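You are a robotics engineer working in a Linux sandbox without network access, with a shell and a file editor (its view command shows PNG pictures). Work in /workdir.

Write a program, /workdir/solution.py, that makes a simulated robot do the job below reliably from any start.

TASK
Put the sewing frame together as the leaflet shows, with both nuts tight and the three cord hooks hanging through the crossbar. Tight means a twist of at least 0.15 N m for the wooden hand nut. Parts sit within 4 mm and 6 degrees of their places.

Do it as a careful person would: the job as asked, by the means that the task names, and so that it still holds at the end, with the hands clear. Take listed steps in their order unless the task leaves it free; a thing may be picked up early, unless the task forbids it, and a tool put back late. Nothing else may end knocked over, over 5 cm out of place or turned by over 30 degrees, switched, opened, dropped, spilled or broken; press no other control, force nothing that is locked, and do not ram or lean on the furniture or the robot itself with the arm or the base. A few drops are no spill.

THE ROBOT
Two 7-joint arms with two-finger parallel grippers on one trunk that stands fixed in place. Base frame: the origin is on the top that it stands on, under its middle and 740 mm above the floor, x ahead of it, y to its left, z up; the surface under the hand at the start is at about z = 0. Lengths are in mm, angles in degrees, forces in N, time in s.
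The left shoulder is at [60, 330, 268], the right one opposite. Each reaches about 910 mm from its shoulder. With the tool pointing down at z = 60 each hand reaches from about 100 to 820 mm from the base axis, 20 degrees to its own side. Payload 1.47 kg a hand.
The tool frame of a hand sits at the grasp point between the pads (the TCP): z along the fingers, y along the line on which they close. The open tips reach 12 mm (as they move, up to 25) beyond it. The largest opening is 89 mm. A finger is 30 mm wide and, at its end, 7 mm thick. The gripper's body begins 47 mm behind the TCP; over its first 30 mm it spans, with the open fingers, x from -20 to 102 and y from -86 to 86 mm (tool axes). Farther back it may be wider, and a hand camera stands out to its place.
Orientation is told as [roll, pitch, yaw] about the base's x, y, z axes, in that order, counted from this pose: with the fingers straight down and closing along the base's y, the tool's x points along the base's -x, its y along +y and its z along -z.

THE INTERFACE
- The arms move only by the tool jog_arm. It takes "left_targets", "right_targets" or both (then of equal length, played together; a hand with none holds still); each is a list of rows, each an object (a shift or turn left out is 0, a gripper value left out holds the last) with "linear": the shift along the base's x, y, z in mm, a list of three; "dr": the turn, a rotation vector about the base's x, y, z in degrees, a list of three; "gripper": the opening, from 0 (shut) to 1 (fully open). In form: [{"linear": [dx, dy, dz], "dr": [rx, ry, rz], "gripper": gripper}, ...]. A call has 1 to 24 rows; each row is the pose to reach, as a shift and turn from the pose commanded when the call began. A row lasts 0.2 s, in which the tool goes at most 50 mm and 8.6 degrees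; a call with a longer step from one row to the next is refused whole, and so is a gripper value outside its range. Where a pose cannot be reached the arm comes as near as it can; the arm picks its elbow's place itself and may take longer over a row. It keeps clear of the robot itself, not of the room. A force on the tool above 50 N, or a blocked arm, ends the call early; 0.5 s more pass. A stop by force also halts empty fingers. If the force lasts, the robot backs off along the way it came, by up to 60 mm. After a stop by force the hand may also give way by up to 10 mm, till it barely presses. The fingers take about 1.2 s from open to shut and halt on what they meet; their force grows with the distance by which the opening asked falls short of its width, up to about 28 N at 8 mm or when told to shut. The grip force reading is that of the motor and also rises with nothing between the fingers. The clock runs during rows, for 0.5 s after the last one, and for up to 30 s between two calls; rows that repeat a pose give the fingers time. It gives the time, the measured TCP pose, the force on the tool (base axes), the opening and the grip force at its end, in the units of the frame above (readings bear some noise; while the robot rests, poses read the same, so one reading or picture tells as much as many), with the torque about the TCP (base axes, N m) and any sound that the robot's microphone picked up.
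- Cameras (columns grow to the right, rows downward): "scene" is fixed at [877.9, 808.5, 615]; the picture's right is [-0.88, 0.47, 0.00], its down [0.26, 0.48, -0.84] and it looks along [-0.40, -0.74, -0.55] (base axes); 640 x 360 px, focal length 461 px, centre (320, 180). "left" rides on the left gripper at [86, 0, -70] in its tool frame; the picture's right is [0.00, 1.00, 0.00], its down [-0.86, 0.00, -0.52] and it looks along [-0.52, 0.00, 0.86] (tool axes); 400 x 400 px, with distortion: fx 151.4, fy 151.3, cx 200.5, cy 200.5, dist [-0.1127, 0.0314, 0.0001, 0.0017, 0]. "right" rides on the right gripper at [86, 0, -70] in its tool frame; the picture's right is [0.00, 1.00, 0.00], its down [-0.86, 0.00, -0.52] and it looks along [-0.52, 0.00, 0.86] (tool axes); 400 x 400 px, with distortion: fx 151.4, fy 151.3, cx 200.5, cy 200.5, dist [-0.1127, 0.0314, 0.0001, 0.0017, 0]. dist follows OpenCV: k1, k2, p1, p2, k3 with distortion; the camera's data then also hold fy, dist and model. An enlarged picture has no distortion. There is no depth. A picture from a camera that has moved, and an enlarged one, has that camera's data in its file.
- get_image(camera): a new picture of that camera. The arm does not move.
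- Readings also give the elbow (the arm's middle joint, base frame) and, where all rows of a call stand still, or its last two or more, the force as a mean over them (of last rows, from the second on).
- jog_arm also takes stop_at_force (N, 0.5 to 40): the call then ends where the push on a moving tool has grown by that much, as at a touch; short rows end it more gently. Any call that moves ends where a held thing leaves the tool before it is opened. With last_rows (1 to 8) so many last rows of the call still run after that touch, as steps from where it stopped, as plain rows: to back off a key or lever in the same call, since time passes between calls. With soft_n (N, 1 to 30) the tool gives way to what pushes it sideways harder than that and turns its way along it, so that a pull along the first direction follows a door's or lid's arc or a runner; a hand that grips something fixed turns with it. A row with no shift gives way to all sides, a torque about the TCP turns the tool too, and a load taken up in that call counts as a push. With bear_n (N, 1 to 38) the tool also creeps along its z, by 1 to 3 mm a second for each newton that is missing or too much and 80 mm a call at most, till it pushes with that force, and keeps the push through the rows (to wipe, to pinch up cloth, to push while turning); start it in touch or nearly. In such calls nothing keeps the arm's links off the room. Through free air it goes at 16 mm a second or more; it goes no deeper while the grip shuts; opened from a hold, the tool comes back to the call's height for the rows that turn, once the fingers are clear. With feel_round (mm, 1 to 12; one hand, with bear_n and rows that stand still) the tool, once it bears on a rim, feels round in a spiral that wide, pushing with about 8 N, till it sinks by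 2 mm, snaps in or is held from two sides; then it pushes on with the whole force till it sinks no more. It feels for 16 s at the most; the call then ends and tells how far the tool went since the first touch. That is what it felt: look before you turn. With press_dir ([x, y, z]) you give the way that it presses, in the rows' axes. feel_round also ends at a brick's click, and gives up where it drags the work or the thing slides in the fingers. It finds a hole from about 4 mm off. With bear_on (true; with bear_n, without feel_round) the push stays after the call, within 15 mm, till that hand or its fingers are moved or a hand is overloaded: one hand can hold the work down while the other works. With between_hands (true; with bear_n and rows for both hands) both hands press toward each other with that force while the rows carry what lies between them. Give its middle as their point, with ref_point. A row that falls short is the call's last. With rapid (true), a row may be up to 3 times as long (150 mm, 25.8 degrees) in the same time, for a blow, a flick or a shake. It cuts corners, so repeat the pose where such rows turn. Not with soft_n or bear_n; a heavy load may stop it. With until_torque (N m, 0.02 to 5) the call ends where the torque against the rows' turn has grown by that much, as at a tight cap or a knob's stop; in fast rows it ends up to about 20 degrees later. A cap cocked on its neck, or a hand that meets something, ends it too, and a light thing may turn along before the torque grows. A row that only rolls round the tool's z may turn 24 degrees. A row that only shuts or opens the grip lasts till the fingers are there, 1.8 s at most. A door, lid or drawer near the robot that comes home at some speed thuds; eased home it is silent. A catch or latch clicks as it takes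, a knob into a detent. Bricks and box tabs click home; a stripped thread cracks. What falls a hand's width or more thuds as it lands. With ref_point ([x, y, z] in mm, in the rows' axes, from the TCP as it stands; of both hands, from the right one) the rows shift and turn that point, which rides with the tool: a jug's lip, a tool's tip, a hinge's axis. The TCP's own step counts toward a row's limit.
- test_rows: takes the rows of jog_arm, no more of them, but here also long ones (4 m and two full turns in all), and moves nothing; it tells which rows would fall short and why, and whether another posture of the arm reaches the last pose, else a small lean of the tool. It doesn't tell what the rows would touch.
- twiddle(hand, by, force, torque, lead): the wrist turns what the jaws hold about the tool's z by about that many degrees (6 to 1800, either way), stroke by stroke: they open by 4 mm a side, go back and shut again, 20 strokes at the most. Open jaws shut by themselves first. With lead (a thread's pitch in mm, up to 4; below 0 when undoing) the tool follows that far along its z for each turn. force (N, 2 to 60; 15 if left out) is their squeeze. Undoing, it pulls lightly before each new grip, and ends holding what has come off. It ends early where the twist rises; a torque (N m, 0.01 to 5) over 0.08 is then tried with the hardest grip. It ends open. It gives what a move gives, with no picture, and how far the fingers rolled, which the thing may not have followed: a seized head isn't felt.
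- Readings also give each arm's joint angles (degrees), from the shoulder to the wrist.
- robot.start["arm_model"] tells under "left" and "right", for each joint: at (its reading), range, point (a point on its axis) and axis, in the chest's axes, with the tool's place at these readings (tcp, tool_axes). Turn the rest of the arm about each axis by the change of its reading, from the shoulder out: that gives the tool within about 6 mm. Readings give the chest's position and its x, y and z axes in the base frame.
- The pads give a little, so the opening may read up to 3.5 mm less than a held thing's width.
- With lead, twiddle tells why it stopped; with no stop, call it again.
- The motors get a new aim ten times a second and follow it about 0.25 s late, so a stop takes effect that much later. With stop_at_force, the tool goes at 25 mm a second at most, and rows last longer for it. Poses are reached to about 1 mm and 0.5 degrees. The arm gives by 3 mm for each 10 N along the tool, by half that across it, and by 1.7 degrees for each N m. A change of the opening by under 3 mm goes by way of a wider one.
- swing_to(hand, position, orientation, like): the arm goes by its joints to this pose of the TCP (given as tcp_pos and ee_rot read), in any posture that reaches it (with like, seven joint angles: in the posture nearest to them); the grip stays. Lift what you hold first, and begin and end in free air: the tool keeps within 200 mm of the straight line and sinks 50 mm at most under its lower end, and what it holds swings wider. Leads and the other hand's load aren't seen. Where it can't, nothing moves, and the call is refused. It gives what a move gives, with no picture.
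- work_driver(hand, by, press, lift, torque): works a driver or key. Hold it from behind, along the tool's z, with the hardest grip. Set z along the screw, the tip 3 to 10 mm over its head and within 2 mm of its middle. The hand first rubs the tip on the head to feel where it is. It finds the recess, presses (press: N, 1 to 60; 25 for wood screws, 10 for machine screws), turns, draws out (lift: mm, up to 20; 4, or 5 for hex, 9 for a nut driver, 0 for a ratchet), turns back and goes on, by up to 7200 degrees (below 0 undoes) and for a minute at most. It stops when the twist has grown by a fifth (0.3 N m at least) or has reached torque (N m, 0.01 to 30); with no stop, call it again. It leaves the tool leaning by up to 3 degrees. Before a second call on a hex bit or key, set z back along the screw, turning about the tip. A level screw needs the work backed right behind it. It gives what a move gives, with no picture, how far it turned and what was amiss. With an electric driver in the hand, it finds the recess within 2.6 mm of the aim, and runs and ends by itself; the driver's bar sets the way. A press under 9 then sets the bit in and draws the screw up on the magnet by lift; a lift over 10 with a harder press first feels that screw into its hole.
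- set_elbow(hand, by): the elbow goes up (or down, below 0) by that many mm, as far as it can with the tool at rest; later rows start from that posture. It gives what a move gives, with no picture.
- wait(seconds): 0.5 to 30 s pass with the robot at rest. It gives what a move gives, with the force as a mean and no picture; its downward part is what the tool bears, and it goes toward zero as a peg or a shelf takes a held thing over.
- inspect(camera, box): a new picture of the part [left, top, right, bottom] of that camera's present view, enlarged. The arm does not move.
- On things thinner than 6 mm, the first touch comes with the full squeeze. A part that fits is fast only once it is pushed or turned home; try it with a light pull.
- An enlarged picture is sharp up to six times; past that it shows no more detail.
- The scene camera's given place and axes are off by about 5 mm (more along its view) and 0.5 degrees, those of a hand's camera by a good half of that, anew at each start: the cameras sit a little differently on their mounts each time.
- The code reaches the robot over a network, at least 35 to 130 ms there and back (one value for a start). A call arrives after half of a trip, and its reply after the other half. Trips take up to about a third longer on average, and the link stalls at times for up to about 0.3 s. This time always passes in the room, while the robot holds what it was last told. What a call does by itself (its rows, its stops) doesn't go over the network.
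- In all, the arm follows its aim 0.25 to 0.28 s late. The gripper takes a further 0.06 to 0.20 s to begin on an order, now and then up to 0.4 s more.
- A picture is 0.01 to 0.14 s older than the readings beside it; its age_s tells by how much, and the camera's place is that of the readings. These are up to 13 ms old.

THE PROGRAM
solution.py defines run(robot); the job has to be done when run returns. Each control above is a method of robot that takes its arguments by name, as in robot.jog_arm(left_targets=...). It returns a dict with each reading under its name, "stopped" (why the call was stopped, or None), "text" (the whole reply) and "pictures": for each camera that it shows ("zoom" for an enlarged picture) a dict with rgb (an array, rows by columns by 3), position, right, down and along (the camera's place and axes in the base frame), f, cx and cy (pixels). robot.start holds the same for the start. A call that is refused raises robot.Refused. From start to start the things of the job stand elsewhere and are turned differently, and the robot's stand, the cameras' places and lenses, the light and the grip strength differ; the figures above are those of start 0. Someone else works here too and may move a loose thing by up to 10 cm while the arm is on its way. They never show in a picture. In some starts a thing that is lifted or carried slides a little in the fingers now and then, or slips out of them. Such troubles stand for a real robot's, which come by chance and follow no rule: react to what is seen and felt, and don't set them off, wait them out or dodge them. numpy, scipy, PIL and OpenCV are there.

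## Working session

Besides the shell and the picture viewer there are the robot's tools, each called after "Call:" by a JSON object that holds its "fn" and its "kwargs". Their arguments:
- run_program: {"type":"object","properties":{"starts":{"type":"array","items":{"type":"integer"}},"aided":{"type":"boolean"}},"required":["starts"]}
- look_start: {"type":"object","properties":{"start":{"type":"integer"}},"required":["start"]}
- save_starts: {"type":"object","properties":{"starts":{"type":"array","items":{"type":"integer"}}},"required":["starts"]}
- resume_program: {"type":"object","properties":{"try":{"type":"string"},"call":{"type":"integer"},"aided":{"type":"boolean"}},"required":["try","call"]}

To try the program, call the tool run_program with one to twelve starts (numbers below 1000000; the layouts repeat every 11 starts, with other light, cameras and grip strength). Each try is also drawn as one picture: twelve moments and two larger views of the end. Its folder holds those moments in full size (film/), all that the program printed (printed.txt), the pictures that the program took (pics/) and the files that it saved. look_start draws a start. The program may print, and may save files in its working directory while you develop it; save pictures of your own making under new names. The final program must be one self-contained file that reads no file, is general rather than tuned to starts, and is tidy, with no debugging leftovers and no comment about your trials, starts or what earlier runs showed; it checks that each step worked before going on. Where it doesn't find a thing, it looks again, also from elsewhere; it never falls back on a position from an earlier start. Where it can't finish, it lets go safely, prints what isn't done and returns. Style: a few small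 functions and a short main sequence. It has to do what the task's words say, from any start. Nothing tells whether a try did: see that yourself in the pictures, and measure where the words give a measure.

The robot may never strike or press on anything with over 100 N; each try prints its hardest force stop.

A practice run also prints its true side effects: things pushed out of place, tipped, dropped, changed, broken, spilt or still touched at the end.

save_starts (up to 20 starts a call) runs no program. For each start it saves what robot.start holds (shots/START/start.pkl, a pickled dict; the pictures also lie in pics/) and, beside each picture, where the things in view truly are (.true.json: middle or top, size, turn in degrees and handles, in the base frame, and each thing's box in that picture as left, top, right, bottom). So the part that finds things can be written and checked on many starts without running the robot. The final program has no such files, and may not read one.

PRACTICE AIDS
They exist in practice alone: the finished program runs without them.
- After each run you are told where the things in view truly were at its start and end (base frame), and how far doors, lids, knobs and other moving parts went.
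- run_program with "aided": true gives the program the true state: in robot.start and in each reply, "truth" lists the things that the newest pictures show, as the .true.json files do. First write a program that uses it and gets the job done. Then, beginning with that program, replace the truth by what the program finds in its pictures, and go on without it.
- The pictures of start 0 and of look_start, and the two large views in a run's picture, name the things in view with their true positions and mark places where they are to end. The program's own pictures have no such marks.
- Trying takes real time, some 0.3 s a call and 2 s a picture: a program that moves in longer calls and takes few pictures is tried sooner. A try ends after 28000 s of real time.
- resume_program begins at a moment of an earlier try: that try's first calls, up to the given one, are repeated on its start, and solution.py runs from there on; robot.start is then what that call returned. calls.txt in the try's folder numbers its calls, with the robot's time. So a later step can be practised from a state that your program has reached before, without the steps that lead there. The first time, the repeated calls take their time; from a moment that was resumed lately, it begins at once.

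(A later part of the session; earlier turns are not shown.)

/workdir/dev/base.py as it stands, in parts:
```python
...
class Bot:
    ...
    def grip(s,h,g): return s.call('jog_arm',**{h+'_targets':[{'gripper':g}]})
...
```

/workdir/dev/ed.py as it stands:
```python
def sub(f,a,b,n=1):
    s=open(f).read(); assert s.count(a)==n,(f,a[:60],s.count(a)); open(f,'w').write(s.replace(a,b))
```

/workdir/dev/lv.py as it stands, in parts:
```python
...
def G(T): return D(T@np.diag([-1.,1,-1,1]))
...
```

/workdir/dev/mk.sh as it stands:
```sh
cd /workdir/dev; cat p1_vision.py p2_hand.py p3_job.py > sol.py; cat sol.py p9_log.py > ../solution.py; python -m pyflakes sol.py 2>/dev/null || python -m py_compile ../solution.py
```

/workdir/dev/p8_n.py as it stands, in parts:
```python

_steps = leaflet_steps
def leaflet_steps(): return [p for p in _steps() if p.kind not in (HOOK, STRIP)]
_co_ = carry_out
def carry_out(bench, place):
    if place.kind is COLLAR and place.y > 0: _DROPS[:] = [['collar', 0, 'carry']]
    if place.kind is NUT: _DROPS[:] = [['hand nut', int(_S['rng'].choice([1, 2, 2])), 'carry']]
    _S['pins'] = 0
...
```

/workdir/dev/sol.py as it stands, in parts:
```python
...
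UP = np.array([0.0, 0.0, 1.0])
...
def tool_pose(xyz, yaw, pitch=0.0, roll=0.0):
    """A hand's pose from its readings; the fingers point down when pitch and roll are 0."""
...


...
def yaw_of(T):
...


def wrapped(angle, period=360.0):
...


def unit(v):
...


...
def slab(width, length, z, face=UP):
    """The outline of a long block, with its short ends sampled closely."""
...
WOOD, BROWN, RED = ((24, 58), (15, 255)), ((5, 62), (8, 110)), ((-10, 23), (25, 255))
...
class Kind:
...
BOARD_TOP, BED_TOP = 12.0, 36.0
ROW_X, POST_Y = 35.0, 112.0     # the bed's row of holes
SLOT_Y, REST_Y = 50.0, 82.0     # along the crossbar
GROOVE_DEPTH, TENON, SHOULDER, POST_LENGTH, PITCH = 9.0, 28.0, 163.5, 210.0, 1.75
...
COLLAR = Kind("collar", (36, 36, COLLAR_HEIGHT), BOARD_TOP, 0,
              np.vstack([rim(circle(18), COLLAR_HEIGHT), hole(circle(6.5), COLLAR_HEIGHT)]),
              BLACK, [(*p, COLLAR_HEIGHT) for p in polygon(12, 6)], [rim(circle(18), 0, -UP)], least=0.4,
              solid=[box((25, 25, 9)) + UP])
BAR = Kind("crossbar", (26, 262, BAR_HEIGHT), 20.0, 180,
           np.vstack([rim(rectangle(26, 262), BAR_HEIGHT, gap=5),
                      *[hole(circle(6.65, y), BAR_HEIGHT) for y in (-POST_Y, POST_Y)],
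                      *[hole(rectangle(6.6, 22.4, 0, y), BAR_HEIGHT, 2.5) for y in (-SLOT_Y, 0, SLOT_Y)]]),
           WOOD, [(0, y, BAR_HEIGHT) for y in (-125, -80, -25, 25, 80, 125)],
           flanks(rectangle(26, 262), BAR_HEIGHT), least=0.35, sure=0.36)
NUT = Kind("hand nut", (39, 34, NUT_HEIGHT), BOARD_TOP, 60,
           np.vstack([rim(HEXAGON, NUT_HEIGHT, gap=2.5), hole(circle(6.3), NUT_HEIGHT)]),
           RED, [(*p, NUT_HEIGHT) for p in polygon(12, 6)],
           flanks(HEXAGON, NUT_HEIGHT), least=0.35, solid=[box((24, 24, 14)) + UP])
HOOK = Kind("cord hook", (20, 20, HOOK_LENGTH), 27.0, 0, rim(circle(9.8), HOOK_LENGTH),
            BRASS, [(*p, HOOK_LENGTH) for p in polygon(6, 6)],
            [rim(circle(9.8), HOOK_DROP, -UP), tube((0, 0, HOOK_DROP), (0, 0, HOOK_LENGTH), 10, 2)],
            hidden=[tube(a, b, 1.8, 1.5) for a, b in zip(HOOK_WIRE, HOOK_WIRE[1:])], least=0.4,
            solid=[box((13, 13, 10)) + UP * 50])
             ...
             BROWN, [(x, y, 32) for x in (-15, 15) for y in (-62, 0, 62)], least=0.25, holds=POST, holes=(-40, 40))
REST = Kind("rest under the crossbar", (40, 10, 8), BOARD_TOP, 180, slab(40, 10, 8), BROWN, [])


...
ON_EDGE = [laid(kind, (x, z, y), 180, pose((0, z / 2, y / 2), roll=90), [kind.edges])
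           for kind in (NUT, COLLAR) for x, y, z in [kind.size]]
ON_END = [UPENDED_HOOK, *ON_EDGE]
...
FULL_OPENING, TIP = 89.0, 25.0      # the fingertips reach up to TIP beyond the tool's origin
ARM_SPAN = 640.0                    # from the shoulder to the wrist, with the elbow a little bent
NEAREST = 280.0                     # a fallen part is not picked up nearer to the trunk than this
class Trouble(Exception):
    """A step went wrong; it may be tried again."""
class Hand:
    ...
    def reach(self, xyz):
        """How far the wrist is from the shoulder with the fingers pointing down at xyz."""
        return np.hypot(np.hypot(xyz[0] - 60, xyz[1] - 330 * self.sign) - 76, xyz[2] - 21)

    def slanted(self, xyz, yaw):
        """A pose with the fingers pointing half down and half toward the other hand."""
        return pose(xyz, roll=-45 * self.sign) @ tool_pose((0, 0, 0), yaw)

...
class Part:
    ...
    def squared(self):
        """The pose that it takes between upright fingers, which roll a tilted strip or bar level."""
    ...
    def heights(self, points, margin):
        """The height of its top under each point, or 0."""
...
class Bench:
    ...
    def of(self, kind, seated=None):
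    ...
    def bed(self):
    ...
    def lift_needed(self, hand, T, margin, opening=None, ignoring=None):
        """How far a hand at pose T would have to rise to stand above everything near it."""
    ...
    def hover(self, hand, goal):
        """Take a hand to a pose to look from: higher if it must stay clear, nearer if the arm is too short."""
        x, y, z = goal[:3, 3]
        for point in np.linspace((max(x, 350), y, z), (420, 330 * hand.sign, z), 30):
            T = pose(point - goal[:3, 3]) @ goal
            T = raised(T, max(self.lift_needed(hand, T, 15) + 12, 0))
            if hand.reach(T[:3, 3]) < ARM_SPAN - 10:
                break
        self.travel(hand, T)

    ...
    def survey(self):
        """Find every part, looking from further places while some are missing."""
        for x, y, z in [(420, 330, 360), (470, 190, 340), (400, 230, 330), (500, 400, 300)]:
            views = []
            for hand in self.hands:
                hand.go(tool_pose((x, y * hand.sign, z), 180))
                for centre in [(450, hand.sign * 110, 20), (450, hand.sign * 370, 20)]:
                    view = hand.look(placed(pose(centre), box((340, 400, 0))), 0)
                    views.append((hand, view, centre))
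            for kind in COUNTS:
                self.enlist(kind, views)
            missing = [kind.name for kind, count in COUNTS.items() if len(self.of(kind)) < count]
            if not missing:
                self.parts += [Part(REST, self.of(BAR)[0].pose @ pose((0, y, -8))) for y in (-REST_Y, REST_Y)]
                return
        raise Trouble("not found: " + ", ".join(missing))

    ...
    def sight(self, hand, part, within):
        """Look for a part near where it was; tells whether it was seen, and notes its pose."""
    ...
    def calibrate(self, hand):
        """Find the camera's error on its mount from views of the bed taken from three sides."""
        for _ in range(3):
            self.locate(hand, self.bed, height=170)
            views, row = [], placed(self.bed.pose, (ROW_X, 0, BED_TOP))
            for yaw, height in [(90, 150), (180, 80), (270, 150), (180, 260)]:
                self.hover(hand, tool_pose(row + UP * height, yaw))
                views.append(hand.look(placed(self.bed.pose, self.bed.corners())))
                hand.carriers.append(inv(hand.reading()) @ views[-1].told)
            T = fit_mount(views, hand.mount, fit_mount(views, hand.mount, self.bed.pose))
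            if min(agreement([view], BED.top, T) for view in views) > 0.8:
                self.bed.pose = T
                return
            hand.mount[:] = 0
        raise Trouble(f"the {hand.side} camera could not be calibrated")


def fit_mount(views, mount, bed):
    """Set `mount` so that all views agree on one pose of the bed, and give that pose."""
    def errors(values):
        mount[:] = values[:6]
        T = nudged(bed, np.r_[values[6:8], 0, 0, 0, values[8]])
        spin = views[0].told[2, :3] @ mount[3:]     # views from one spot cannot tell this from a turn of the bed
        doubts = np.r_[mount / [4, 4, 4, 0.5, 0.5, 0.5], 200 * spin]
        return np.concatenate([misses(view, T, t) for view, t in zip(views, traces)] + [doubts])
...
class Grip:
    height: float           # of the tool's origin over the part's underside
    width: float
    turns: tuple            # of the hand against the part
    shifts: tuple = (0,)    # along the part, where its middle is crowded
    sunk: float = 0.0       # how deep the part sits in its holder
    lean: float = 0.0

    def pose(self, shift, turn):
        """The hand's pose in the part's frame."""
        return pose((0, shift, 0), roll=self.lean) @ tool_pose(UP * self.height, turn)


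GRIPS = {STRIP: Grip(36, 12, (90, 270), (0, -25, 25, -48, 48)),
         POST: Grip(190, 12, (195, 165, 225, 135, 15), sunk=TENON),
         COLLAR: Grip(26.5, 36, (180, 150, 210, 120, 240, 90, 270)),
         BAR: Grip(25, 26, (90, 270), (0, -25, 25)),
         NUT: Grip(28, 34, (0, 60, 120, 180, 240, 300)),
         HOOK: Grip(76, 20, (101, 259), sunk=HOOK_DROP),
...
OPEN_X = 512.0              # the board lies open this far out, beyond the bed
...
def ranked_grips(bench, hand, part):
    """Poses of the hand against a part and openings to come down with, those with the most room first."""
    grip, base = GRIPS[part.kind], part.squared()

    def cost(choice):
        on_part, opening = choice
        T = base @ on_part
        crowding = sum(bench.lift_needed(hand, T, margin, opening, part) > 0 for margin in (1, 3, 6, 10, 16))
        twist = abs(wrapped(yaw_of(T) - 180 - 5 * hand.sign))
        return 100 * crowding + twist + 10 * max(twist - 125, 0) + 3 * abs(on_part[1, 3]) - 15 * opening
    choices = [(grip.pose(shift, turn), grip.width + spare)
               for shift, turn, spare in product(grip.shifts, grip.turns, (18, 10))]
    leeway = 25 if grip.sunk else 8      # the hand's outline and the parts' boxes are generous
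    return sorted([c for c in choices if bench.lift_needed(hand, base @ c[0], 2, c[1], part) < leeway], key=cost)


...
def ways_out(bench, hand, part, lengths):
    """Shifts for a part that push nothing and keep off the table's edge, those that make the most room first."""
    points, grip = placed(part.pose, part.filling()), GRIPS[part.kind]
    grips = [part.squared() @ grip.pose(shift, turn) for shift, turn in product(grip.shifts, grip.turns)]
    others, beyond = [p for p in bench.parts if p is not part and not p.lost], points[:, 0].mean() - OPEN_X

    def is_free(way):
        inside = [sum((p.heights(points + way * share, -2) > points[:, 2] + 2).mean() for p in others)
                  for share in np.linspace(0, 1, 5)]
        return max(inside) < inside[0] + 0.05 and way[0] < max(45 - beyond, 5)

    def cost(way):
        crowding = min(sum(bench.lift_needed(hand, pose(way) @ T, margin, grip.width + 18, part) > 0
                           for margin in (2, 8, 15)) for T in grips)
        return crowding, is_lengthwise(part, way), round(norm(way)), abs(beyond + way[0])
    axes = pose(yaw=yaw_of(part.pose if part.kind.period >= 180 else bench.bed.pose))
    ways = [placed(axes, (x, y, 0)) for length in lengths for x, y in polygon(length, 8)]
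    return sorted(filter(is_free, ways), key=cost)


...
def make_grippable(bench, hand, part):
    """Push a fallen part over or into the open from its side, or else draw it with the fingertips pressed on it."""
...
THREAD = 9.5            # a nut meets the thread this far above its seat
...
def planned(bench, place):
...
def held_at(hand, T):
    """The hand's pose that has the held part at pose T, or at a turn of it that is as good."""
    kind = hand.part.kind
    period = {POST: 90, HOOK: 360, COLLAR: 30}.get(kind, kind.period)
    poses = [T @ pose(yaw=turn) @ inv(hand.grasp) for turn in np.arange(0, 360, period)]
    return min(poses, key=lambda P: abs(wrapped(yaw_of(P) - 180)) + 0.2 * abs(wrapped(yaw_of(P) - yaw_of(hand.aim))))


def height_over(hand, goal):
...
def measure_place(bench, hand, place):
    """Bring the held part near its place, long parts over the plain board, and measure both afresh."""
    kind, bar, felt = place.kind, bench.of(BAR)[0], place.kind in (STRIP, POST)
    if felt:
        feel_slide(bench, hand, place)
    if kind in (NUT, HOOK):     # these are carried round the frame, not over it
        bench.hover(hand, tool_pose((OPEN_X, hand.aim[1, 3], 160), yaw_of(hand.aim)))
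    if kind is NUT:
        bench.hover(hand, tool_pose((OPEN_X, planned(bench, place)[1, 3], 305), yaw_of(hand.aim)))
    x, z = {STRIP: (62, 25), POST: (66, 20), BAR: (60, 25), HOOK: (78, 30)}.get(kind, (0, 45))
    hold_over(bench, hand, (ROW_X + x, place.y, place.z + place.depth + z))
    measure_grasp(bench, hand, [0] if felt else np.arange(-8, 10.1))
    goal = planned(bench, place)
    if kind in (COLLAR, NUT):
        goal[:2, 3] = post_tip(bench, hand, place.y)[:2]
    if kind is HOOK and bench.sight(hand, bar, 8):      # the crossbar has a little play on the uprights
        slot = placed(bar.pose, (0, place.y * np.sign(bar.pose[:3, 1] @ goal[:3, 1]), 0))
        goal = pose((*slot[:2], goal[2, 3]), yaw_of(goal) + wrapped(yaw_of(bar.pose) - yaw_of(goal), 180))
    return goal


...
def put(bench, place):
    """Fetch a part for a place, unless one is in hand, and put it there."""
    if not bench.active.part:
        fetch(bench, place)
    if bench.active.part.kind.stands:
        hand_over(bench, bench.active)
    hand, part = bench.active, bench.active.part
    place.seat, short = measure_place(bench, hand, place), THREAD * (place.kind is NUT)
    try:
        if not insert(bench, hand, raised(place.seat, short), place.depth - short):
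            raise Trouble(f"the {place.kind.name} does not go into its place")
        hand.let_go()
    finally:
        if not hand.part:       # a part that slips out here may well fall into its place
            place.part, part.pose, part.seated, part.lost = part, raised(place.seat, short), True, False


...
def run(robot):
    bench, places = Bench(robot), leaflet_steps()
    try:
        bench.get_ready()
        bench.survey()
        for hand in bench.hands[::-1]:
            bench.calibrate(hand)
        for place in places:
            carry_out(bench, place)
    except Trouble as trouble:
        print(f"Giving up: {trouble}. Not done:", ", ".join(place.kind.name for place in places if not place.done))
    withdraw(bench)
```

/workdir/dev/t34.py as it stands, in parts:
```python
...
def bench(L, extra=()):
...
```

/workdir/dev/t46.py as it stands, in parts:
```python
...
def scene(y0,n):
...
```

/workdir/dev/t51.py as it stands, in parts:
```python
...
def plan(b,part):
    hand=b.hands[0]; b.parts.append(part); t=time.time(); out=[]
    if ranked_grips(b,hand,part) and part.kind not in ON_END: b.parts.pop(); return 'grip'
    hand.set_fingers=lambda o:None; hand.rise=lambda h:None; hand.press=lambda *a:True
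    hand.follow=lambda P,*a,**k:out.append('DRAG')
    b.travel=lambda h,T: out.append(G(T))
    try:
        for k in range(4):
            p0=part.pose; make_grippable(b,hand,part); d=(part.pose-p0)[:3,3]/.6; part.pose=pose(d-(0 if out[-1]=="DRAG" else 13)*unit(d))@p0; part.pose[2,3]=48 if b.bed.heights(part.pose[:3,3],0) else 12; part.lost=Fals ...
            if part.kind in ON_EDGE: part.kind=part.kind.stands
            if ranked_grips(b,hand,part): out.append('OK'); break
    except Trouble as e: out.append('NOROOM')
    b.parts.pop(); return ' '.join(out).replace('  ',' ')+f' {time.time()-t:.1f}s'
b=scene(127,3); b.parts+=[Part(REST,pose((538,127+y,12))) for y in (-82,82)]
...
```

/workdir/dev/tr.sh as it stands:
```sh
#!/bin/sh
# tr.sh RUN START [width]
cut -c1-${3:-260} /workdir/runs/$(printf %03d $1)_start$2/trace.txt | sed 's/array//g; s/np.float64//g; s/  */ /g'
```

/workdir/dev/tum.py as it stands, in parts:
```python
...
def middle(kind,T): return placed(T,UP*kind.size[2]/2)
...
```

```bash
cd /workdir/dev; cat > ev3.sh <<'EOF'
#!/bin/sh
sh tr.sh $1 $2 300 | awk '/INJ|held thing/{f=1} f' | grep -E "====|INJ|held thing|PIN|TROUBLE|CLOSE|DRAG|limit|seat (hand|col)|lowered False|PUTBACK|leant|blocked|MISS" | sed 's/ *INJECTED.*/ INJ/; s/stopped in row.*held thing.*/SLIP/; s/ c[0-9]* v/ v/; s/TRUE-est \[[^]]*\]//; s/F \[[^]]*\]//; s/PIN True \([a-z ]*\).*->/PIN \1/; s/hand nut/nut/; s/\(CLOSE.*\) \[.*/\1/; s/\(seat [a-z]* [^ ]*\) \[[^]]*\]/\1/; s/\(DRAG\).*/\1/; s/\.[0-9] / /g' | grep -vE "slipped out|lab cap" | cut -c1-105 | awk '!/====/ || $0 !~ last {print} /====/{last=$(NF-1) " " $NF}' | head -${3:-40}
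EOF
for s in 0 1 2; do echo "--- $s"; sh ev3.sh 44 $s 34; done
```

```text
--- 0
 223 v44 . jog l [] [455.7, 146.7, 274.2]  INJ
 240 v48 PIN collar  [503 103 12. ] rpy[0. 0. 0.]  yaw 11 tilt 0
 247 v49 DRAG
 280 v53 PIN collar  [500. 41 12. ] rpy[0. 0. 0.]  yaw 15 tilt 0
 288 v54 DRAG
 329 v58 PIN collar  [500 105 12. ] rpy[0. 0. 0.]  yaw 15 tilt 0
 368 v64 seat collar -0  yaw 15 tilt 0
 368 v64 ==== collar -112.0
 403 v70 seat collar -0  yaw 0 tilt 0
 403 v70 ==== crossbar 0
 447 v75 ==== nut -112.0
 476 v77 . jog l [] [476.8, 13.3, 304.4]  INJ
 495 v81 PIN nut  [491 11 12. ] rpy[0. 0. 6.2]  yaw 6 tilt 0
 504 v82 DRAG
 550 v86 PIN nut  [ 492 -110 12. ] rpy[ 0. 0. -0.4]  yaw 0 tilt 0
 765 v92 seat nut -0  yaw -13 tilt 0
 765 v92 ==== nut 112.0
 783 v94 . jog l [] [509.4, 237.7, 305.4]  INJ
 801 v98 PIN nut  [513 282 12. ] rpy[ 0. 0. 14.]  yaw 14 tilt 0
 842 v104 PIN nut  [505 229. 12. ] rpy[ 0. 0. 14.]  yaw 14 tilt 0
 850 v105 DRAG
 879 v109 PIN nut  [505 229 12. ] rpy[ 0. 0. 13.3]  yaw 14 tilt 0
 887 v110 DRAG
 918 v114 PIN nut  [505 229. 12. ] rpy[ 0. 0. 13.5]  yaw 14 tilt 0
 925 v115 DRAG
 955 v119 PIN nut  [505 229. 12. ] rpy[ 0. 0. 13.6]  yaw 14 tilt 0
 963 v120 DRAG
 994 v124 PIN nut  [505 229. 12. ] rpy[ 0. 0. 13.6]  yaw 14 tilt 0
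1000 v125 DRAG
1015 v125 TROUBLE the nut could not be gripped
1025 v126 TROUBLE the nut could not be put in its place
--- 1
 226 v44 . jog r [] [478.7, -142.4, 291.8]  INJ
 243 v48 PIN collar  [ 486 -170 12. ] rpy[0. 0. 0.]  yaw 1 tilt 0
 250 v49 DRAG
 289 v53 PIN collar  [ 488 -294 12. ] rpy[0. 0. 0.]  yaw 15 tilt 0
 325 v59 seat collar -0  yaw 75 tilt 0
 325 v59 ==== collar -112.0
 358 v65 seat collar -0  yaw 0 tilt 0
 358 v65 ==== crossbar 0
 393 v70 ==== nut -112.0
 420 v72 . jog l [] [432.6, -186.2, 302.3]  INJ
 461 v78 PIN False nut L [ 320 -253 0. ] rpy[ 0. 0. -2.3] ->
 474 v80 TROUBLE the nut is nowhere to be seen
 495 v84 PIN False nut L [ 298 -129 12. ] rpy[ 0. 0. -5.] ->
 521 v89 PIN False nut L [ 323. -246 12. ] rpy[ 0. 0. -6.8] ->
 536 v92 PIN False nut L [ 348 -230 48. ] rpy[ 0. 0. -0.] ->
 549 v94 TROUBLE the nut is nowhere to be seen
 570 v98 PIN False nut L [ 298 -128 12. ] rpy[ 0. 0. -6.9] ->
 596 v103 PIN False nut L [ 320 -253 0. ] rpy[ 0. 0. -1.8] ->
 629 v108 lowered False 15 [-0. -0.3] from [-0 -0.5]
 632 v108 lowered False 15 [ 0 -0.3] from [-0. -0.3]
 635 v108 lowered False 15 [-0 0.1] from [-1 0.4]
 639 v108 lowered False 15 [1 0.2] from [1 0.3]
 642 v108 lowered False 15 [-0 0.6] from [-0 1. ]
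 648 v108 lowered False 15 [ 0 -1.2] from [ 0 -1. ]
 651 v108 lowered False 15 [ 0 -1.6] from [-0 -1. ]
 659 v108 lowered False 15 [0 1.5] from [1. 1.5]
 666 v108 lowered False 15 [1 0.4] from [1 1. ]
 670 v108 lowered False 15 [0 2.2] from [0 2.2]
 674 v108 lowered False 15 [-1 0.4] from [-1 1. ]
 681 v108 lowered False 15 [-2. -1.4] from [-1. -0.8]
 685 v108 lowered False 15 [ 0 -2.4] from [-0 -2.2]
 690 v108 lowered False 15 [ 1 -1.3] from [ 1 -0.9]
 691 v108 TROUBLE the nut does not go into its place
 694 v108 TROUBLE the left hand did not get there: None
--- 2
 216 v44 . jog r [] [484.5, -65.4, 292.6]  INJ
 248 v48 PIN collar  [489 -94 12. ] rpy[0. 0. 0.]  yaw 1 tilt 0
 255 v49 DRAG
 289 v53 PIN collar  [ 493. -208 12. ] rpy[0. 0. 0.]  yaw 15 tilt 0
 329 v59 seat collar -0  yaw 75 tilt 0
 329 v59 ==== collar -112.0
 345 v61 . jog r [] [432.2, -85.3, 303.2]  SLIP
 362 v65 PIN collar  [ 451 -147 12. ] rpy[0. 0. 0.]  yaw -223 tilt 180
 370 v66 DRAG
 405 v70 PIN collar  [ 453. -146 12. ] rpy[0. 0. 0.]  yaw -232 tilt 180
 413 v71 DRAG
 446 v75 PIN collar  [ 453 -147 12. ] rpy[0. 0. 0.]  yaw -232 tilt 180
 454 v76 DRAG
 489 v80 PIN collar  [ 456. -150 12. ] rpy[0. 0. 0.]  yaw -232 tilt 180
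 496 v81 DRAG
 528 v85 PIN collar  [ 459 -152 12. ] rpy[0. 0. 0.]  yaw -232 tilt 180
 569 v91 seat collar -0  yaw -201 tilt 180
 569 v91 ==== crossbar 0
 618 v96 ==== nut -112.0
 648 v98 . jog l [] [511.6, -60.8, 304.7]  INJ
 676 v102 PIN nut  [496 4 12. ] rpy[ 0. 0. -2.]  yaw -2 tilt 0
 683 v103 DRAG
 722 v107 PIN nut  [ 498. -176. 12.] rpy[ 0. 0. -0.3]  yaw 0 tilt 0
 921 v113 seat nut -0  yaw -14 tilt 0
 921 v113 ==== nut 112.0
 944 v115 . jog l [] [433.3, 139.0, 303.5]  INJ
 962 v119 PIN False nut L [296 137 0. ] rpy[0. 0. 1.] ->
 977 v122 PIN False nut L [324 89 48. ] rpy[ 0. 0. -178.2] ->
 991 v125 PIN False nut L [298 84 12. ] rpy[ 0. 0. -178.2] ->
1017 v129 TROUBLE the nut is nowhere to be seen
1038 v133 PIN False nut L [325. 90 48. ] rpy[ 0. 0. -179.6] ->
1052 v136 PIN False nut L [280 83 0. ] rpy[ 0. 0. 179.8] ->
1077 v140 TROUBLE the nut is nowhere to be seen
1098 v144 PIN False nut L [297 138 0. ] rpy[0. 0. 2.9] ->
```

```bash
cd /workdir/dev; for s in 3 4 5 7 8; do echo "--- $s"; sh ev3.sh 44 $s 22; done
```

```text
--- 3
 233 v44 . jog r [] [490.2, -85.5, 292.8]  INJ
 266 v48 PIN collar  [ 497 -125 12. ] rpy[0. 0. 0.]  yaw 0 tilt 0
 310 v54 seat collar -0  yaw 0 tilt 0
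 310 v54 ==== collar -112.0
 315 v55 MISS r collar 15 [ 509 -260. 12. ] -0.0
 331 v59 PIN collar  [ 548 -167 12. ] rpy[0. 0. 0.]  yaw 3 tilt 0
 370 v65 seat collar -0  yaw 3 tilt 0
 370 v65 ==== crossbar 0
 413 v70 ==== nut -112.0
 436 v72 . jog l [] [511.4, 63.4, 248.3]  INJ
 456 v76 PIN nut  L [552 47 11.6] rpy[ 0 -1 5.8]  yaw -264 tilt 90
 467 v77 DRAG
 498 v81 PIN nut  [554. 23 12. ] rpy[0. 0. 6.4]  yaw 66 tilt 180
 704 v87 seat nut -1  yaw 45 tilt 180
 704 v87 ==== nut 112.0
 721 v89 . jog l [] [514.0, 261.9, 225.4]  INJ
 740 v93 PIN nut  [395 313 12. ] rpy[ 0. 0. 53.4]  yaw -7 tilt 0
 748 v94 DRAG
 782 v98 PIN False nut [395 374. 12. ] rpy[ 0. 0. 41.] ->
 803 v102 PIN nut  [391 367 12.2] rpy[-45. -0 1.1]  yaw 0 tilt 45
 818 v104 CLOSE False left nut w 52 
 839 v106 CLOSE False left nut w 52 
--- 4
 227 v44 . jog r [] [490.4, -87.4, 289.1]  INJ
 245 v48 PIN collar  [ 497 -116 12. ] rpy[0. 0. 0.]  yaw -1 tilt 0
 266 v50 CLOSE False right collar w 46 
 279 v52 CLOSE False right collar w 46 
 283 v53 DRAG
 315 v57 PIN collar  [ 495 -172 12. ] rpy[0. 0. 0.]  yaw -15 tilt 0
 354 v63 seat collar -0  yaw -15 tilt 0
 354 v63 ==== collar -112.0
 391 v69 seat collar -0  yaw 0 tilt 0
 391 v69 ==== crossbar 0
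 437 v74 ==== nut -112.0
 452 v76 MISS l nut 10 [453 232 12. ] -1.3
 454 v77 MISS l nut 15 [453 232 12. ] -1.3
 472 v81 PIN nut  [396 296 12. ] rpy[ 0. 0. 50.5]  yaw -9 tilt 0
 478 v82 DRAG
 517 v86 PIN nut  [388 391 0. ] rpy[0. 0. 1.9]  yaw 2 tilt 0
 531 v88 CLOSE False left nut w 51 
 539 v90 CLOSE False left nut w 43 
 542 v91 DRAG
 558 v91 TROUBLE the nut could not be gripped
 582 v93 . jog l [] [511.4, -34.5, 295.5]  INJ
 610 v97 PIN nut  [508 -6 12. ] rpy[0. 0. 5.7]  yaw 6 tilt 0
--- 5
 222 v44 . jog r [] [432.6, 39.5, 300.9]  INJ
 247 v48 PIN collar  [442 6 48. ] rpy[0. 0. 0.]  yaw 0 tilt 0
 253 v49 DRAG
 289 v53 PIN False collar L [319 189 12. ] rpy[ 0. 0. 85.3] ->
 305 v56 PIN collar  L [289. 139 9.4] rpy[24 0 90.2]  yaw -175 tilt 90
 312 v57 MISS l collar 15 [289. 139 9.4] 89.9
 328 v61 PIN collar  L [318 87 12. ] rpy[ 0. 0. 94.8]  yaw -175 tilt 90
 335 v62 DRAG
 369 v66 PIN False collar [287 82 0. ] rpy[0. 0. 0.] ->
 385 v69 PIN False collar [142 96 12. ] rpy[0. 0. 0.] ->
 432 v76 seat collar -0  yaw 0 tilt 0
 432 v76 ==== collar -112.0
 455 v80 PIN False collar [287. 82 0. ] rpy[0. 0. 0.] ->
 470 v83 PIN False collar L [314 189 0. ] rpy[ 0. 0. 101.6] ->
 485 v86 PIN False collar [156. 93 12. ] rpy[0. 0. 0.] ->
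 504 v90 PIN False collar [287 84 0. ] rpy[0. 0. 0.] ->
 518 v93 PIN False collar L [356 88 48. ] rpy[ 0. 0. 140.7] ->
 537 v97 PIN False collar [289 81 0. ] rpy[0. 0. 0.] ->
 545 v97 TROUBLE the collar could not be put in its place
--- 7
 224 v44 . jog r [] [490.9, -187.1, 291.6]  INJ
 241 v48 PIN collar  [ 506. -235. 12.] rpy[0. 0. 0.]  yaw 0 tilt 0
 274 v54 seat collar -0  yaw 1 tilt 0
 274 v54 ==== collar -112.0
 305 v60 seat collar -0  yaw 0 tilt 0
 305 v60 ==== crossbar 0
 338 v65 ==== nut -112.0
 369 v67 . jog l [] [439.3, -176.0, 303.1]  INJ
 408 v72 TROUBLE the nut is nowhere to be seen
 441 v77 TROUBLE the nut is nowhere to be seen
 475 v82 TROUBLE the nut is nowhere to be seen
 681 v88 seat nut -0  yaw -14 tilt 0
 681 v88 ==== nut 112.0
 718 v93 TROUBLE the nut is nowhere to be seen
 739 v97 PIN False nut L [ 282 -137 0. ] rpy[ 0. 0. -7.4] ->
 765 v101 TROUBLE the nut is nowhere to be seen
 797 v106 TROUBLE the nut is nowhere to be seen
 830 v111 TROUBLE the nut is nowhere to be seen
 864 v116 TROUBLE the nut is nowhere to be seen
 897 v121 TROUBLE the nut is nowhere to be seen
 917 v125 PIN False nut L [ 289 -138 12. ] rpy[ 0. 0. -6.8] ->
 944 v129 TROUBLE the nut is nowhere to be seen
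--- 8
 222 v44 . jog r [] [438.9, 16.2, 300.7]  INJ
 248 v48 PIN collar  [445 -16 48. ] rpy[0. 0. 0.]  yaw 0 tilt 0
 254 v49 DRAG
 289 v53 PIN False collar L [606 43. 12. ] rpy[ 0. 0. 90.3] ->
 303 v56 PIN collar  L [478 -21 12. ] rpy[ 0. 0. 90.3]  yaw 1 tilt 90
 313 v57 DRAG
 345 v61 PIN collar  [500 -10 12. ] rpy[0. 0. 0.]  yaw 17 tilt 180
 379 v67 seat collar -1  yaw 16 tilt 180
 379 v67 ==== collar -112.0
 416 v73 seat collar -0  yaw 16 tilt 0
 416 v73 ==== crossbar 0
 430 v74 . jog r [] [545.3, -72.7, 62.7]  None {'the right upper arm leant on something, up to 5 N': ''}
 456 v78 ==== nut -112.0
 489 v80 . jog l [] [441.0, -178.3, 303.4]  INJ
 516 v84 PIN nut  [ 591 -248 12. ] rpy[ 0. 0. 38.7]  yaw -21 tilt 180
 718 v90 seat nut -0  yaw -14 tilt 180
 718 v90 ==== nut 112.0
 725 v91 MISS l nut 15 [454 212 12. ] -0.3
 742 v95 PIN nut  [385 204 12. ] rpy[0. 0. 4.3]  yaw 4 tilt 0
 750 v96 DRAG
 787 v100 PIN nut  [375 291 0. ] rpy[0. 0. 4.4]  yaw 4 tilt 0
 802 v102 CLOSE False left nut w 52 
```

```bash
cd /workdir/dev; grep -c "leant" ../runs/037_start*/trace.txt ../runs/041_start*/trace.txt | grep -v ":0"; mkdir -p old44; cp p1_vision.py p2_hand.py p3_job.py old44/; cat > e45.py <<'EOF'
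from ed import sub
f='p3_job.py'
sub('p1_vision.py','''REST = Kind("rest under the crossbar", (40, 10, 8), BOARD_TOP, 180, slab(40, 10, 8), BROWN, [])
''','''REST = Kind("rest under the crossbar", (40, 10, 8), BOARD_TOP, 180, slab(40, 10, 8), None, [])
BOARD = Kind("work board", (300, 670, BOARD_TOP), 0.0, 180, slab(300, 670, BOARD_TOP), None, [])
''')
sub(f,'''                self.parts += [Part(REST, self.of(BAR)[0].pose @ pose((0, y, -8))) for y in (-REST_Y, REST_Y)]
''','')
sub(f,'''        raise Trouble(f"the {hand.side} camera could not be calibrated")
''','''        raise Trouble(f"the {hand.side} camera could not be calibrated")

    def add_fixtures(self):
        """Enter the rests that the crossbar is laid out on, and the board that bears them."""
        bar = self.of(BAR)[0]
        self.sight(self.active, bar, 15)
        base = pose((*bar.pose[:2, 3], 0), wrapped(yaw_of(bar.pose), 180))
        self.parts += [Part(REST, base @ pose((0, y, BOARD_TOP))) for y in (-REST_Y, REST_Y)]
        self.parts.append(Part(BOARD, base @ pose((-REST_X, 0, 0))))
''')
sub('p1_vision.py','''SLOT_Y, REST_Y = 50.0, 82.0     # along the crossbar''','''REST_X, REST_Y = 90.0, 82.0     # the crossbar's rests, from the board's middle
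SLOT_Y = 50.0                   # the crossbar's outer slots''')
sub(f,'''            bench.calibrate(hand)
''','''            bench.calibrate(hand)
        bench.add_fixtures()
''')
sub(f,'''    lean: float = 0.0

    def pose(self, shift, turn):
        """The hand's pose in the part's frame."""
        return pose((0, shift, 0), roll=self.lean) @ tool_pose(UP * self.height, turn)
''','''    lean: float = 0.0       # of the part as it lies

    def pose(self, shift, turn, tilt=0):
        """The hand's pose in the part's frame; `tilt` leans it about the line on which the fingertips close."""
        tips = pose(UP * (self.height - TIP + abs(tilt) / 6.5), turn, tilt)
        return pose((0, shift, 0), roll=self.lean) @ tips @ tool_pose(UP * TIP, 0)
''')
sub(f,'''    grip, base = GRIPS[part.kind], part.squared()

    def cost(choice):
        on_part, opening = choice
        T = base @ on_part
        crowding = sum(bench.lift_needed(hand, T, margin, opening, part) > 0 for margin in (1, 3, 6, 10, 16))
        twist = abs(wrapped(yaw_of(T) - 180 - 5 * hand.sign))
        return 100 * crowding + twist + 10 * max(twist - 125, 0) + 3 * abs(on_part[1, 3]) - 15 * opening
    choices = [(grip.pose(shift, turn), grip.width + spare)
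               for shift, turn, spare in product(grip.shifts, grip.turns, (18, 10))]
    leeway = 25 if grip.sunk else 8      # the hand's outline and the parts' boxes are generous
    return sorted([c for c in choices if bench.lift_needed(hand, base @ c[0], 2, c[1], part) < leeway], key=cost)
''','''    grip, base, ranked = GRIPS[part.kind], part.squared(), []
    tilts = (0, 10, -10, 20, -20) if part.strayed and part.kind in (NUT, COLLAR) else (0,)
    leeway = 25 if grip.sunk else 8      # the hand's outline and the parts' boxes are generous
    for shift, turn, tilt, spare in product(grip.shifts, grip.turns, tilts, (18, 10)):
        on_part, opening = grip.pose(shift, turn, tilt), grip.width + spare
        T = base @ on_part
        if T[2, 2] < -0.88 and bench.lift_needed(hand, T, 2, opening, part) < leeway:
            crowding = sum(bench.lift_needed(hand, T, margin, opening, part) > 2 for margin in (1, 3, 6, 10, 16))
            twist = abs(wrapped(yaw_of(T) - 180 - 5 * hand.sign))
            strain = twist + 10 * max(twist - 125, 0) + 3 * abs(shift) + 15 * abs(tilt) + hand.overreach(T)
            ranked.append((100 * crowding + strain - 15 * opening, on_part, opening))
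    return [choice[1:] for choice in sorted(ranked, key=lambda choice: choice[0])]
''')
sub('p2_hand.py','''    def slanted(self''','''    def overreach(self, T):
        """How much too far from the shoulder the wrist is with the hand at pose T."""
        return max(self.reach(T[:3, 3] - WRIST * (T[:3, 2] + UP)) - ARM_SPAN + 10, 0)

    def slanted(self''')
sub('p2_hand.py','''ARM_SPAN = 640.0 ''','''WRIST = 247.0                       # from the tool's origin back to the wrist
ARM_SPAN = 640.0 ''')
sub('p2_hand.py','- 76, xyz[2] - 21)','- 76, xyz[2] + WRIST - 268)')
sub(f,'''            if hand.reach(T[:3, 3]) < ARM_SPAN - 10:
''','''            if not hand.overreach(T):
''')
sub(f,'''    return min(poses, key=lambda P: abs(wrapped(yaw_of(P) - 180)) + 0.2 * abs(wrapped(yaw_of(P) - yaw_of(hand.aim))))
''','''    return min(poses, key=lambda P: abs(wrapped(yaw_of(P) - 180)) + 0.2 * abs(wrapped(yaw_of(P) - yaw_of(hand.aim)))
               + 3 * hand.overreach(P))
''')
sub(f,'''"""Shifts for a part that push nothing and keep off the table's edge, those that make the most room first."""''',
'''"""Shifts for a part that push nothing and end well inside the board, those that make the most room first."""''')
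sub(f,'''    others, beyond = [p for p in bench.parts if p is not part and not p.lost], points[:, 0].mean() - OPEN_X
''','''    others, middle = [p for p in bench.parts if p is not part and not p.lost], points.mean(axis=0)
''')
sub(f,'''        return max(inside) < inside[0] + 0.05 and way[0] < max(45 - beyond, 5)
''','''        return max(inside) < inside[0] + 0.05 and bench.of(BOARD)[0].heights(middle + way, -35) > 0
''')
sub(f,'abs(beyond + way[0])','abs(middle[0] + way[0] - OPEN_X)')
sub(f,'''    if kind in (NUT, HOOK):     # these are carried round the frame, not over it
        bench.hover(hand, tool_pose((OPEN_X, hand.aim[1, 3], 160), yaw_of(hand.aim)))
    if kind is NUT:
        bench.hover(hand, tool_pose((OPEN_X, planned(bench, place)[1, 3], 305), yaw_of(hand.aim)))
''','''    if kind in (NUT, HOOK) and abs(hand.aim[1, 3] - place.seat[1, 3]) > 60:     # carry it round the frame, not over it
        for y, z in [(hand.aim[1, 3], 160), (place.seat[1, 3], 305)]:
            bench.hover(hand, tool_pose((OPEN_X, y, z), yaw_of(hand.aim)))
''')
sub(f,'''    place.seat, short = measure_place(bench, hand, place), THREAD * (place.kind is NUT)
    try:
''','''    place.seat, short = planned(bench, place), THREAD * (place.kind is NUT)
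    try:
        place.seat = measure_place(bench, hand, place)
''')
sub(f,'''        if not hand.part:       # a part that slips out here may well fall into its place
''','''        is_over = norm((hand.pose() @ hand.grasp - place.seat)[:2, 3]) < 25
        if is_over and not hand.part:       # a part that slips out here may well fall into its place
''')
EOF
python e45.py; sh mk.sh; awk 'length>120' sol.py
cat > t52.py <<'EOF'
from t46 import *
import t51
EOF
cat > t52.py <<'EOF'
from t46 import *
def fix(b,y0): b.parts+=[Part(REST,pose((538,y0+y,12))) for y in (-82,82)]+[Part(BOARD,pose((448,y0,0)))]
def plan(b,part):
    part.strayed=True; hand=min(b.hands,key=lambda h:h.reach(part.pose[:3,3])); b.parts.append(part); t=time.time(); out=[]
    hand.set_fingers=lambda o:None; hand.rise=lambda h:None; hand.press=lambda *a:True
    hand.follow=lambda P,*a,**k:out.append('DRAG')
    b.travel=lambda h,T: out.append('>')
    try:
        for k in range(4):
            c=ranked_grips(b,hand,part)
            if c and part.kind not in ON_END: out.append(f'GRIP {G(part.pose@c[0][0])} w{c[0][1]} n{len(c)} lift{[round(b.lift_needed(hand,part.pose@c[0][0],m,c[0][1],part)) for m in (1,6,16)]}'); break
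            p0=part.pose; make_grippable(b,hand,part); d=(part.pose-p0)[:3,3]/.6; part.pose=pose(d-(0 if out[-1]=="DRAG" else 13)*unit(d))@p0; part.pose[2,3]=48 if b.bed.heights(part.pose[:3,3],0) else 12; part.lost=False; out.append(str(part.pose[:2,3].round()))
            if part.kind in ON_EDGE: part.kind=part.kind.stands
    except Trouble as e: out.append('NOROOM')
    b.parts.pop(); return ' '.join(out).replace('  ',' ')+f' {time.time()-t:.1f}s'
b=scene(127,3); fix(b,127)
for xy in [(482,47),(482,15),(503,103),(433,-30),(451,-47),(482,239),(442,206),(497,-16),(489,6)]: print('collar',xy,plan(b,Part(COLLAR,pose((*xy,12 if xy[0]>464 or xy[1]<-10 else 48)))))
b=scene(-73,7); fix(b,-73)
for k,x,y,z,yaw in [(NUT,439,89,12,8),(NUT,439,104,12,55),(NUT,505,29,12,14),(NUT,483,39,12,0),(NUT,483,-73,12,30),(NUT,491,-189,12,6),(NUT,400,-73,48,0),(NUT,405,39,48,20),(NUT,390,84,12,0),(NUT,396,196,12,50),(NUT,385,204,12,4),(NUT,433,-230,12,0),(NUT,375,291,0,4),(ON_EDGE[0],440,82,12,0),(ON_EDGE[0],490,-73,12,0),(ON_EDGE[0],520,100,12,80)]:
    print('nut',bool(k.stands),(x,y,z,yaw),plan(b,Part(k,pose((x,y,z),yaw))))
EOF
OMP_NUM_THREADS=1 python t52.py
```

```text
../runs/037_start87/trace.txt:10
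collar (482, 47) GRIP [490.6 47.  40.1] rpy[ 0. -20. 180.] w54 n2 lift[1, 26, 99] 0.1s
collar (482, 15) GRIP [486.3 15.  39.7] rpy[ 0. -10. 180.] w54 n4 lift[0, 106, 138] 0.1s
collar (503, 103) GRIP [503. 103.  38.5] rpy[ 0.  0. 180.] w54 n10 lift[-2, -2, 20] 0.1s
collar (433, -30) > DRAG [472. -69.] GRIP [471.9 -68.9 38.5] rpy[ 0.  0. 150.] w54 n58 lift[-2, -2, -2] 1.3s
collar (451, -47) GRIP [448.8 -50.8 39.7] rpy[  0.  10. -120.] w54 n9 lift[0, 138, 193] 0.1s
collar (482, 239) GRIP [486.3 239.  39.7] rpy[ 0. -10. 180.] w54 n4 lift[0, 106, 138] 0.1s
collar (442, 206) GRIP [439.8 209.8 75.7] rpy[ 0. 10. 120.] w54 n2 lift[7, 114, 182] 0.1s
collar (497, -16) GRIP [501.3 -16.  39.7] rpy[ 0. -10. 180.] w54 n7 lift[0, 0, 106] 0.1s
collar (489, 6) GRIP [497.6  6.  40.1] rpy[ 0. -20. 180.] w54 n3 lift[1, 1, 26] 0.1s
nut False (439, 89, 12, 8) GRIP [442.2 96.9 41.6] rpy[  0. -20. -112.] w52 n1 lift[-1, 76, 207] 0.1s
nut False (439, 104, 12, 55) GRIP [443.9 111.  41.6] rpy[ -0. -20. -125.] w52 n2 lift[-1, -1, 185] 0.1s
nut False (505, 29, 12, 14) GRIP [508.  25.9 41.2] rpy[ 0. -10. 134.] w52 n12 lift[-2, 143, 156] 0.1s
nut False (483, 39, 12, 0) GRIP [491.6 39.  41.6] rpy[ 0. -20. 180.] w52 n2 lift[-1, 25, 97] 0.1s
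nut False (483, -73, 12, 30) > [483. 104.] GRIP [483. 104. 40.] rpy[ 0. 0. 90.] w52 n18 lift[-3, -3, 122] 0.6s
nut False (491, -189, 12, 6) GRIP [ 499.5 -188.1  41.6] rpy[  0. -20. -174.] w52 n2 lift[-1, -1, 92] 0.1s
nut False (400, -73, 48, 0) > [400. -16.] > [400. -73.] > [400. -16.] > [400. -73.] 1.7s
nut False (405, 39, 48, 20) > [405. 96.] > DRAG [520. 96.] GRIP [520. 96. 40.] rpy[  0.  0. -160.] w52 n44 lift[-3, -3, -3] 2.1s
nut False (390, 84, 12, 0) > DRAG [471. 165.] GRIP [471.3 165.3 40. ] rpy[ 0.  0. 180.] w52 n54 lift[-3, -3, -3] 1.2s
nut False (396, 196, 12, 50) GRIP [400.3 195.2 41.2] rpy[ 0. -10. 170.] w52 n8 lift[-2, -2, 69] 0.1s
nut False (385, 204, 12, 4) > [385. 147.] > [385. 204.] > [385. 147.] > [385. 204.] 3.3s
nut False (433, -230, 12, 0) > DRAG [ 514. -311.] GRIP [ 514.3 -311.3  40. ] rpy[ 0.  0. 180.] w52 n60 lift[-3, -3, -3] 1.4s
nut False (375, 291, 0, 4) GRIP [378.7 298.7 29.6] rpy[  0. -20. -116.] w52 n17 lift[1, 1, 6] 0.1s
nut True (440, 82, 12, 0) > DRAG [440. 137.] GRIP [440. 137. 40.] rpy[ 0.  0. 180.] w52 n37 lift[-3, -3, 146] 0.5s
nut True (490, -73, 12, 0) > [490. -16.] GRIP [498.6 -16.  41.6] rpy[ 0. -20. 180.] w52 n4 lift[-1, -1, 25] 0.2s
nut True (520, 100, 12, 80) > [464. 110.] GRIP [464.6 114.2 41.2] rpy[  0. -10. -100.] w52 n13 lift[-2, -2, 83] 0.3s
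```

```bash
cd /workdir/dev && ls; wc -l p1_vision.py p2_hand.py p3_job.py p8_n.py p9_log.py; cat mk.sh
```

```text
an.py
base.py
drops.py
dv.py
e1.py
e2.py
e3.py
e37.py
e38.py
e39.py
e4.py
e40.py
e41.py
e42.py
e43.py
e44.py
e45.py
ed.py
ev.sh
ev2.sh
ev3.sh
fit0.py
fixL.npy
hooks.pkl
lv.py
m1.py
m2.py
miss.py
mk.sh
o1.txt
o2.txt
old
old15
old16
old18
old22
old28
old30
old33
old37
old39
old41
old44
p1_vision.py
p2_hand.py
p3_job.py
p3_job_half.bak
p8_a.py
p8_b.py
p8_c.py
p8_d.py
p8_e.py
p8_f.py
p8_h.py
p8_i.py
p8_kin.py
p8_lab.py
p8_n.py
p9_log.py
rep.py
seq.py
slides.py
slides2.py
sol.py
stl.py
t1.py
t16.py
t2.py
t21.py
t22.py
t23.py
t24.py
t25.py
t26.py
t27.py
t28.py
t29.py
t3.py
t30.py
t31.py
t32.py
t33.py
t34.py
t35.py
t37.py
t38.py
t39.py
t4.py
t40.py
t41.py
t42.py
t43.py
t44.py
t45.py
t46.py
t47.py
t48.py
t49.py
t5.py
t50.py
t51.py
t52.py
t6.py
tfit.py
tfit2.py
thook.py
thook2.py
thook3.py
thook4.py
tl.pkl
tl.py
tr.sh
truthfit.pkl
ts.py
ts2.py
tsurvey.py
tsw.py
tum.py
x1.py
  498 p1_vision.py
  174 p2_hand.py
  834 p3_job.py
   16 p8_n.py
  123 p9_log.py
 1645 total
cd /workdir/dev; cat p1_vision.py p2_hand.py p3_job.py > sol.py; cat sol.py p9_log.py > ../solution.py; python -m pyflakes sol.py 2>/dev/null || python -m py_compile ../solution.py
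```

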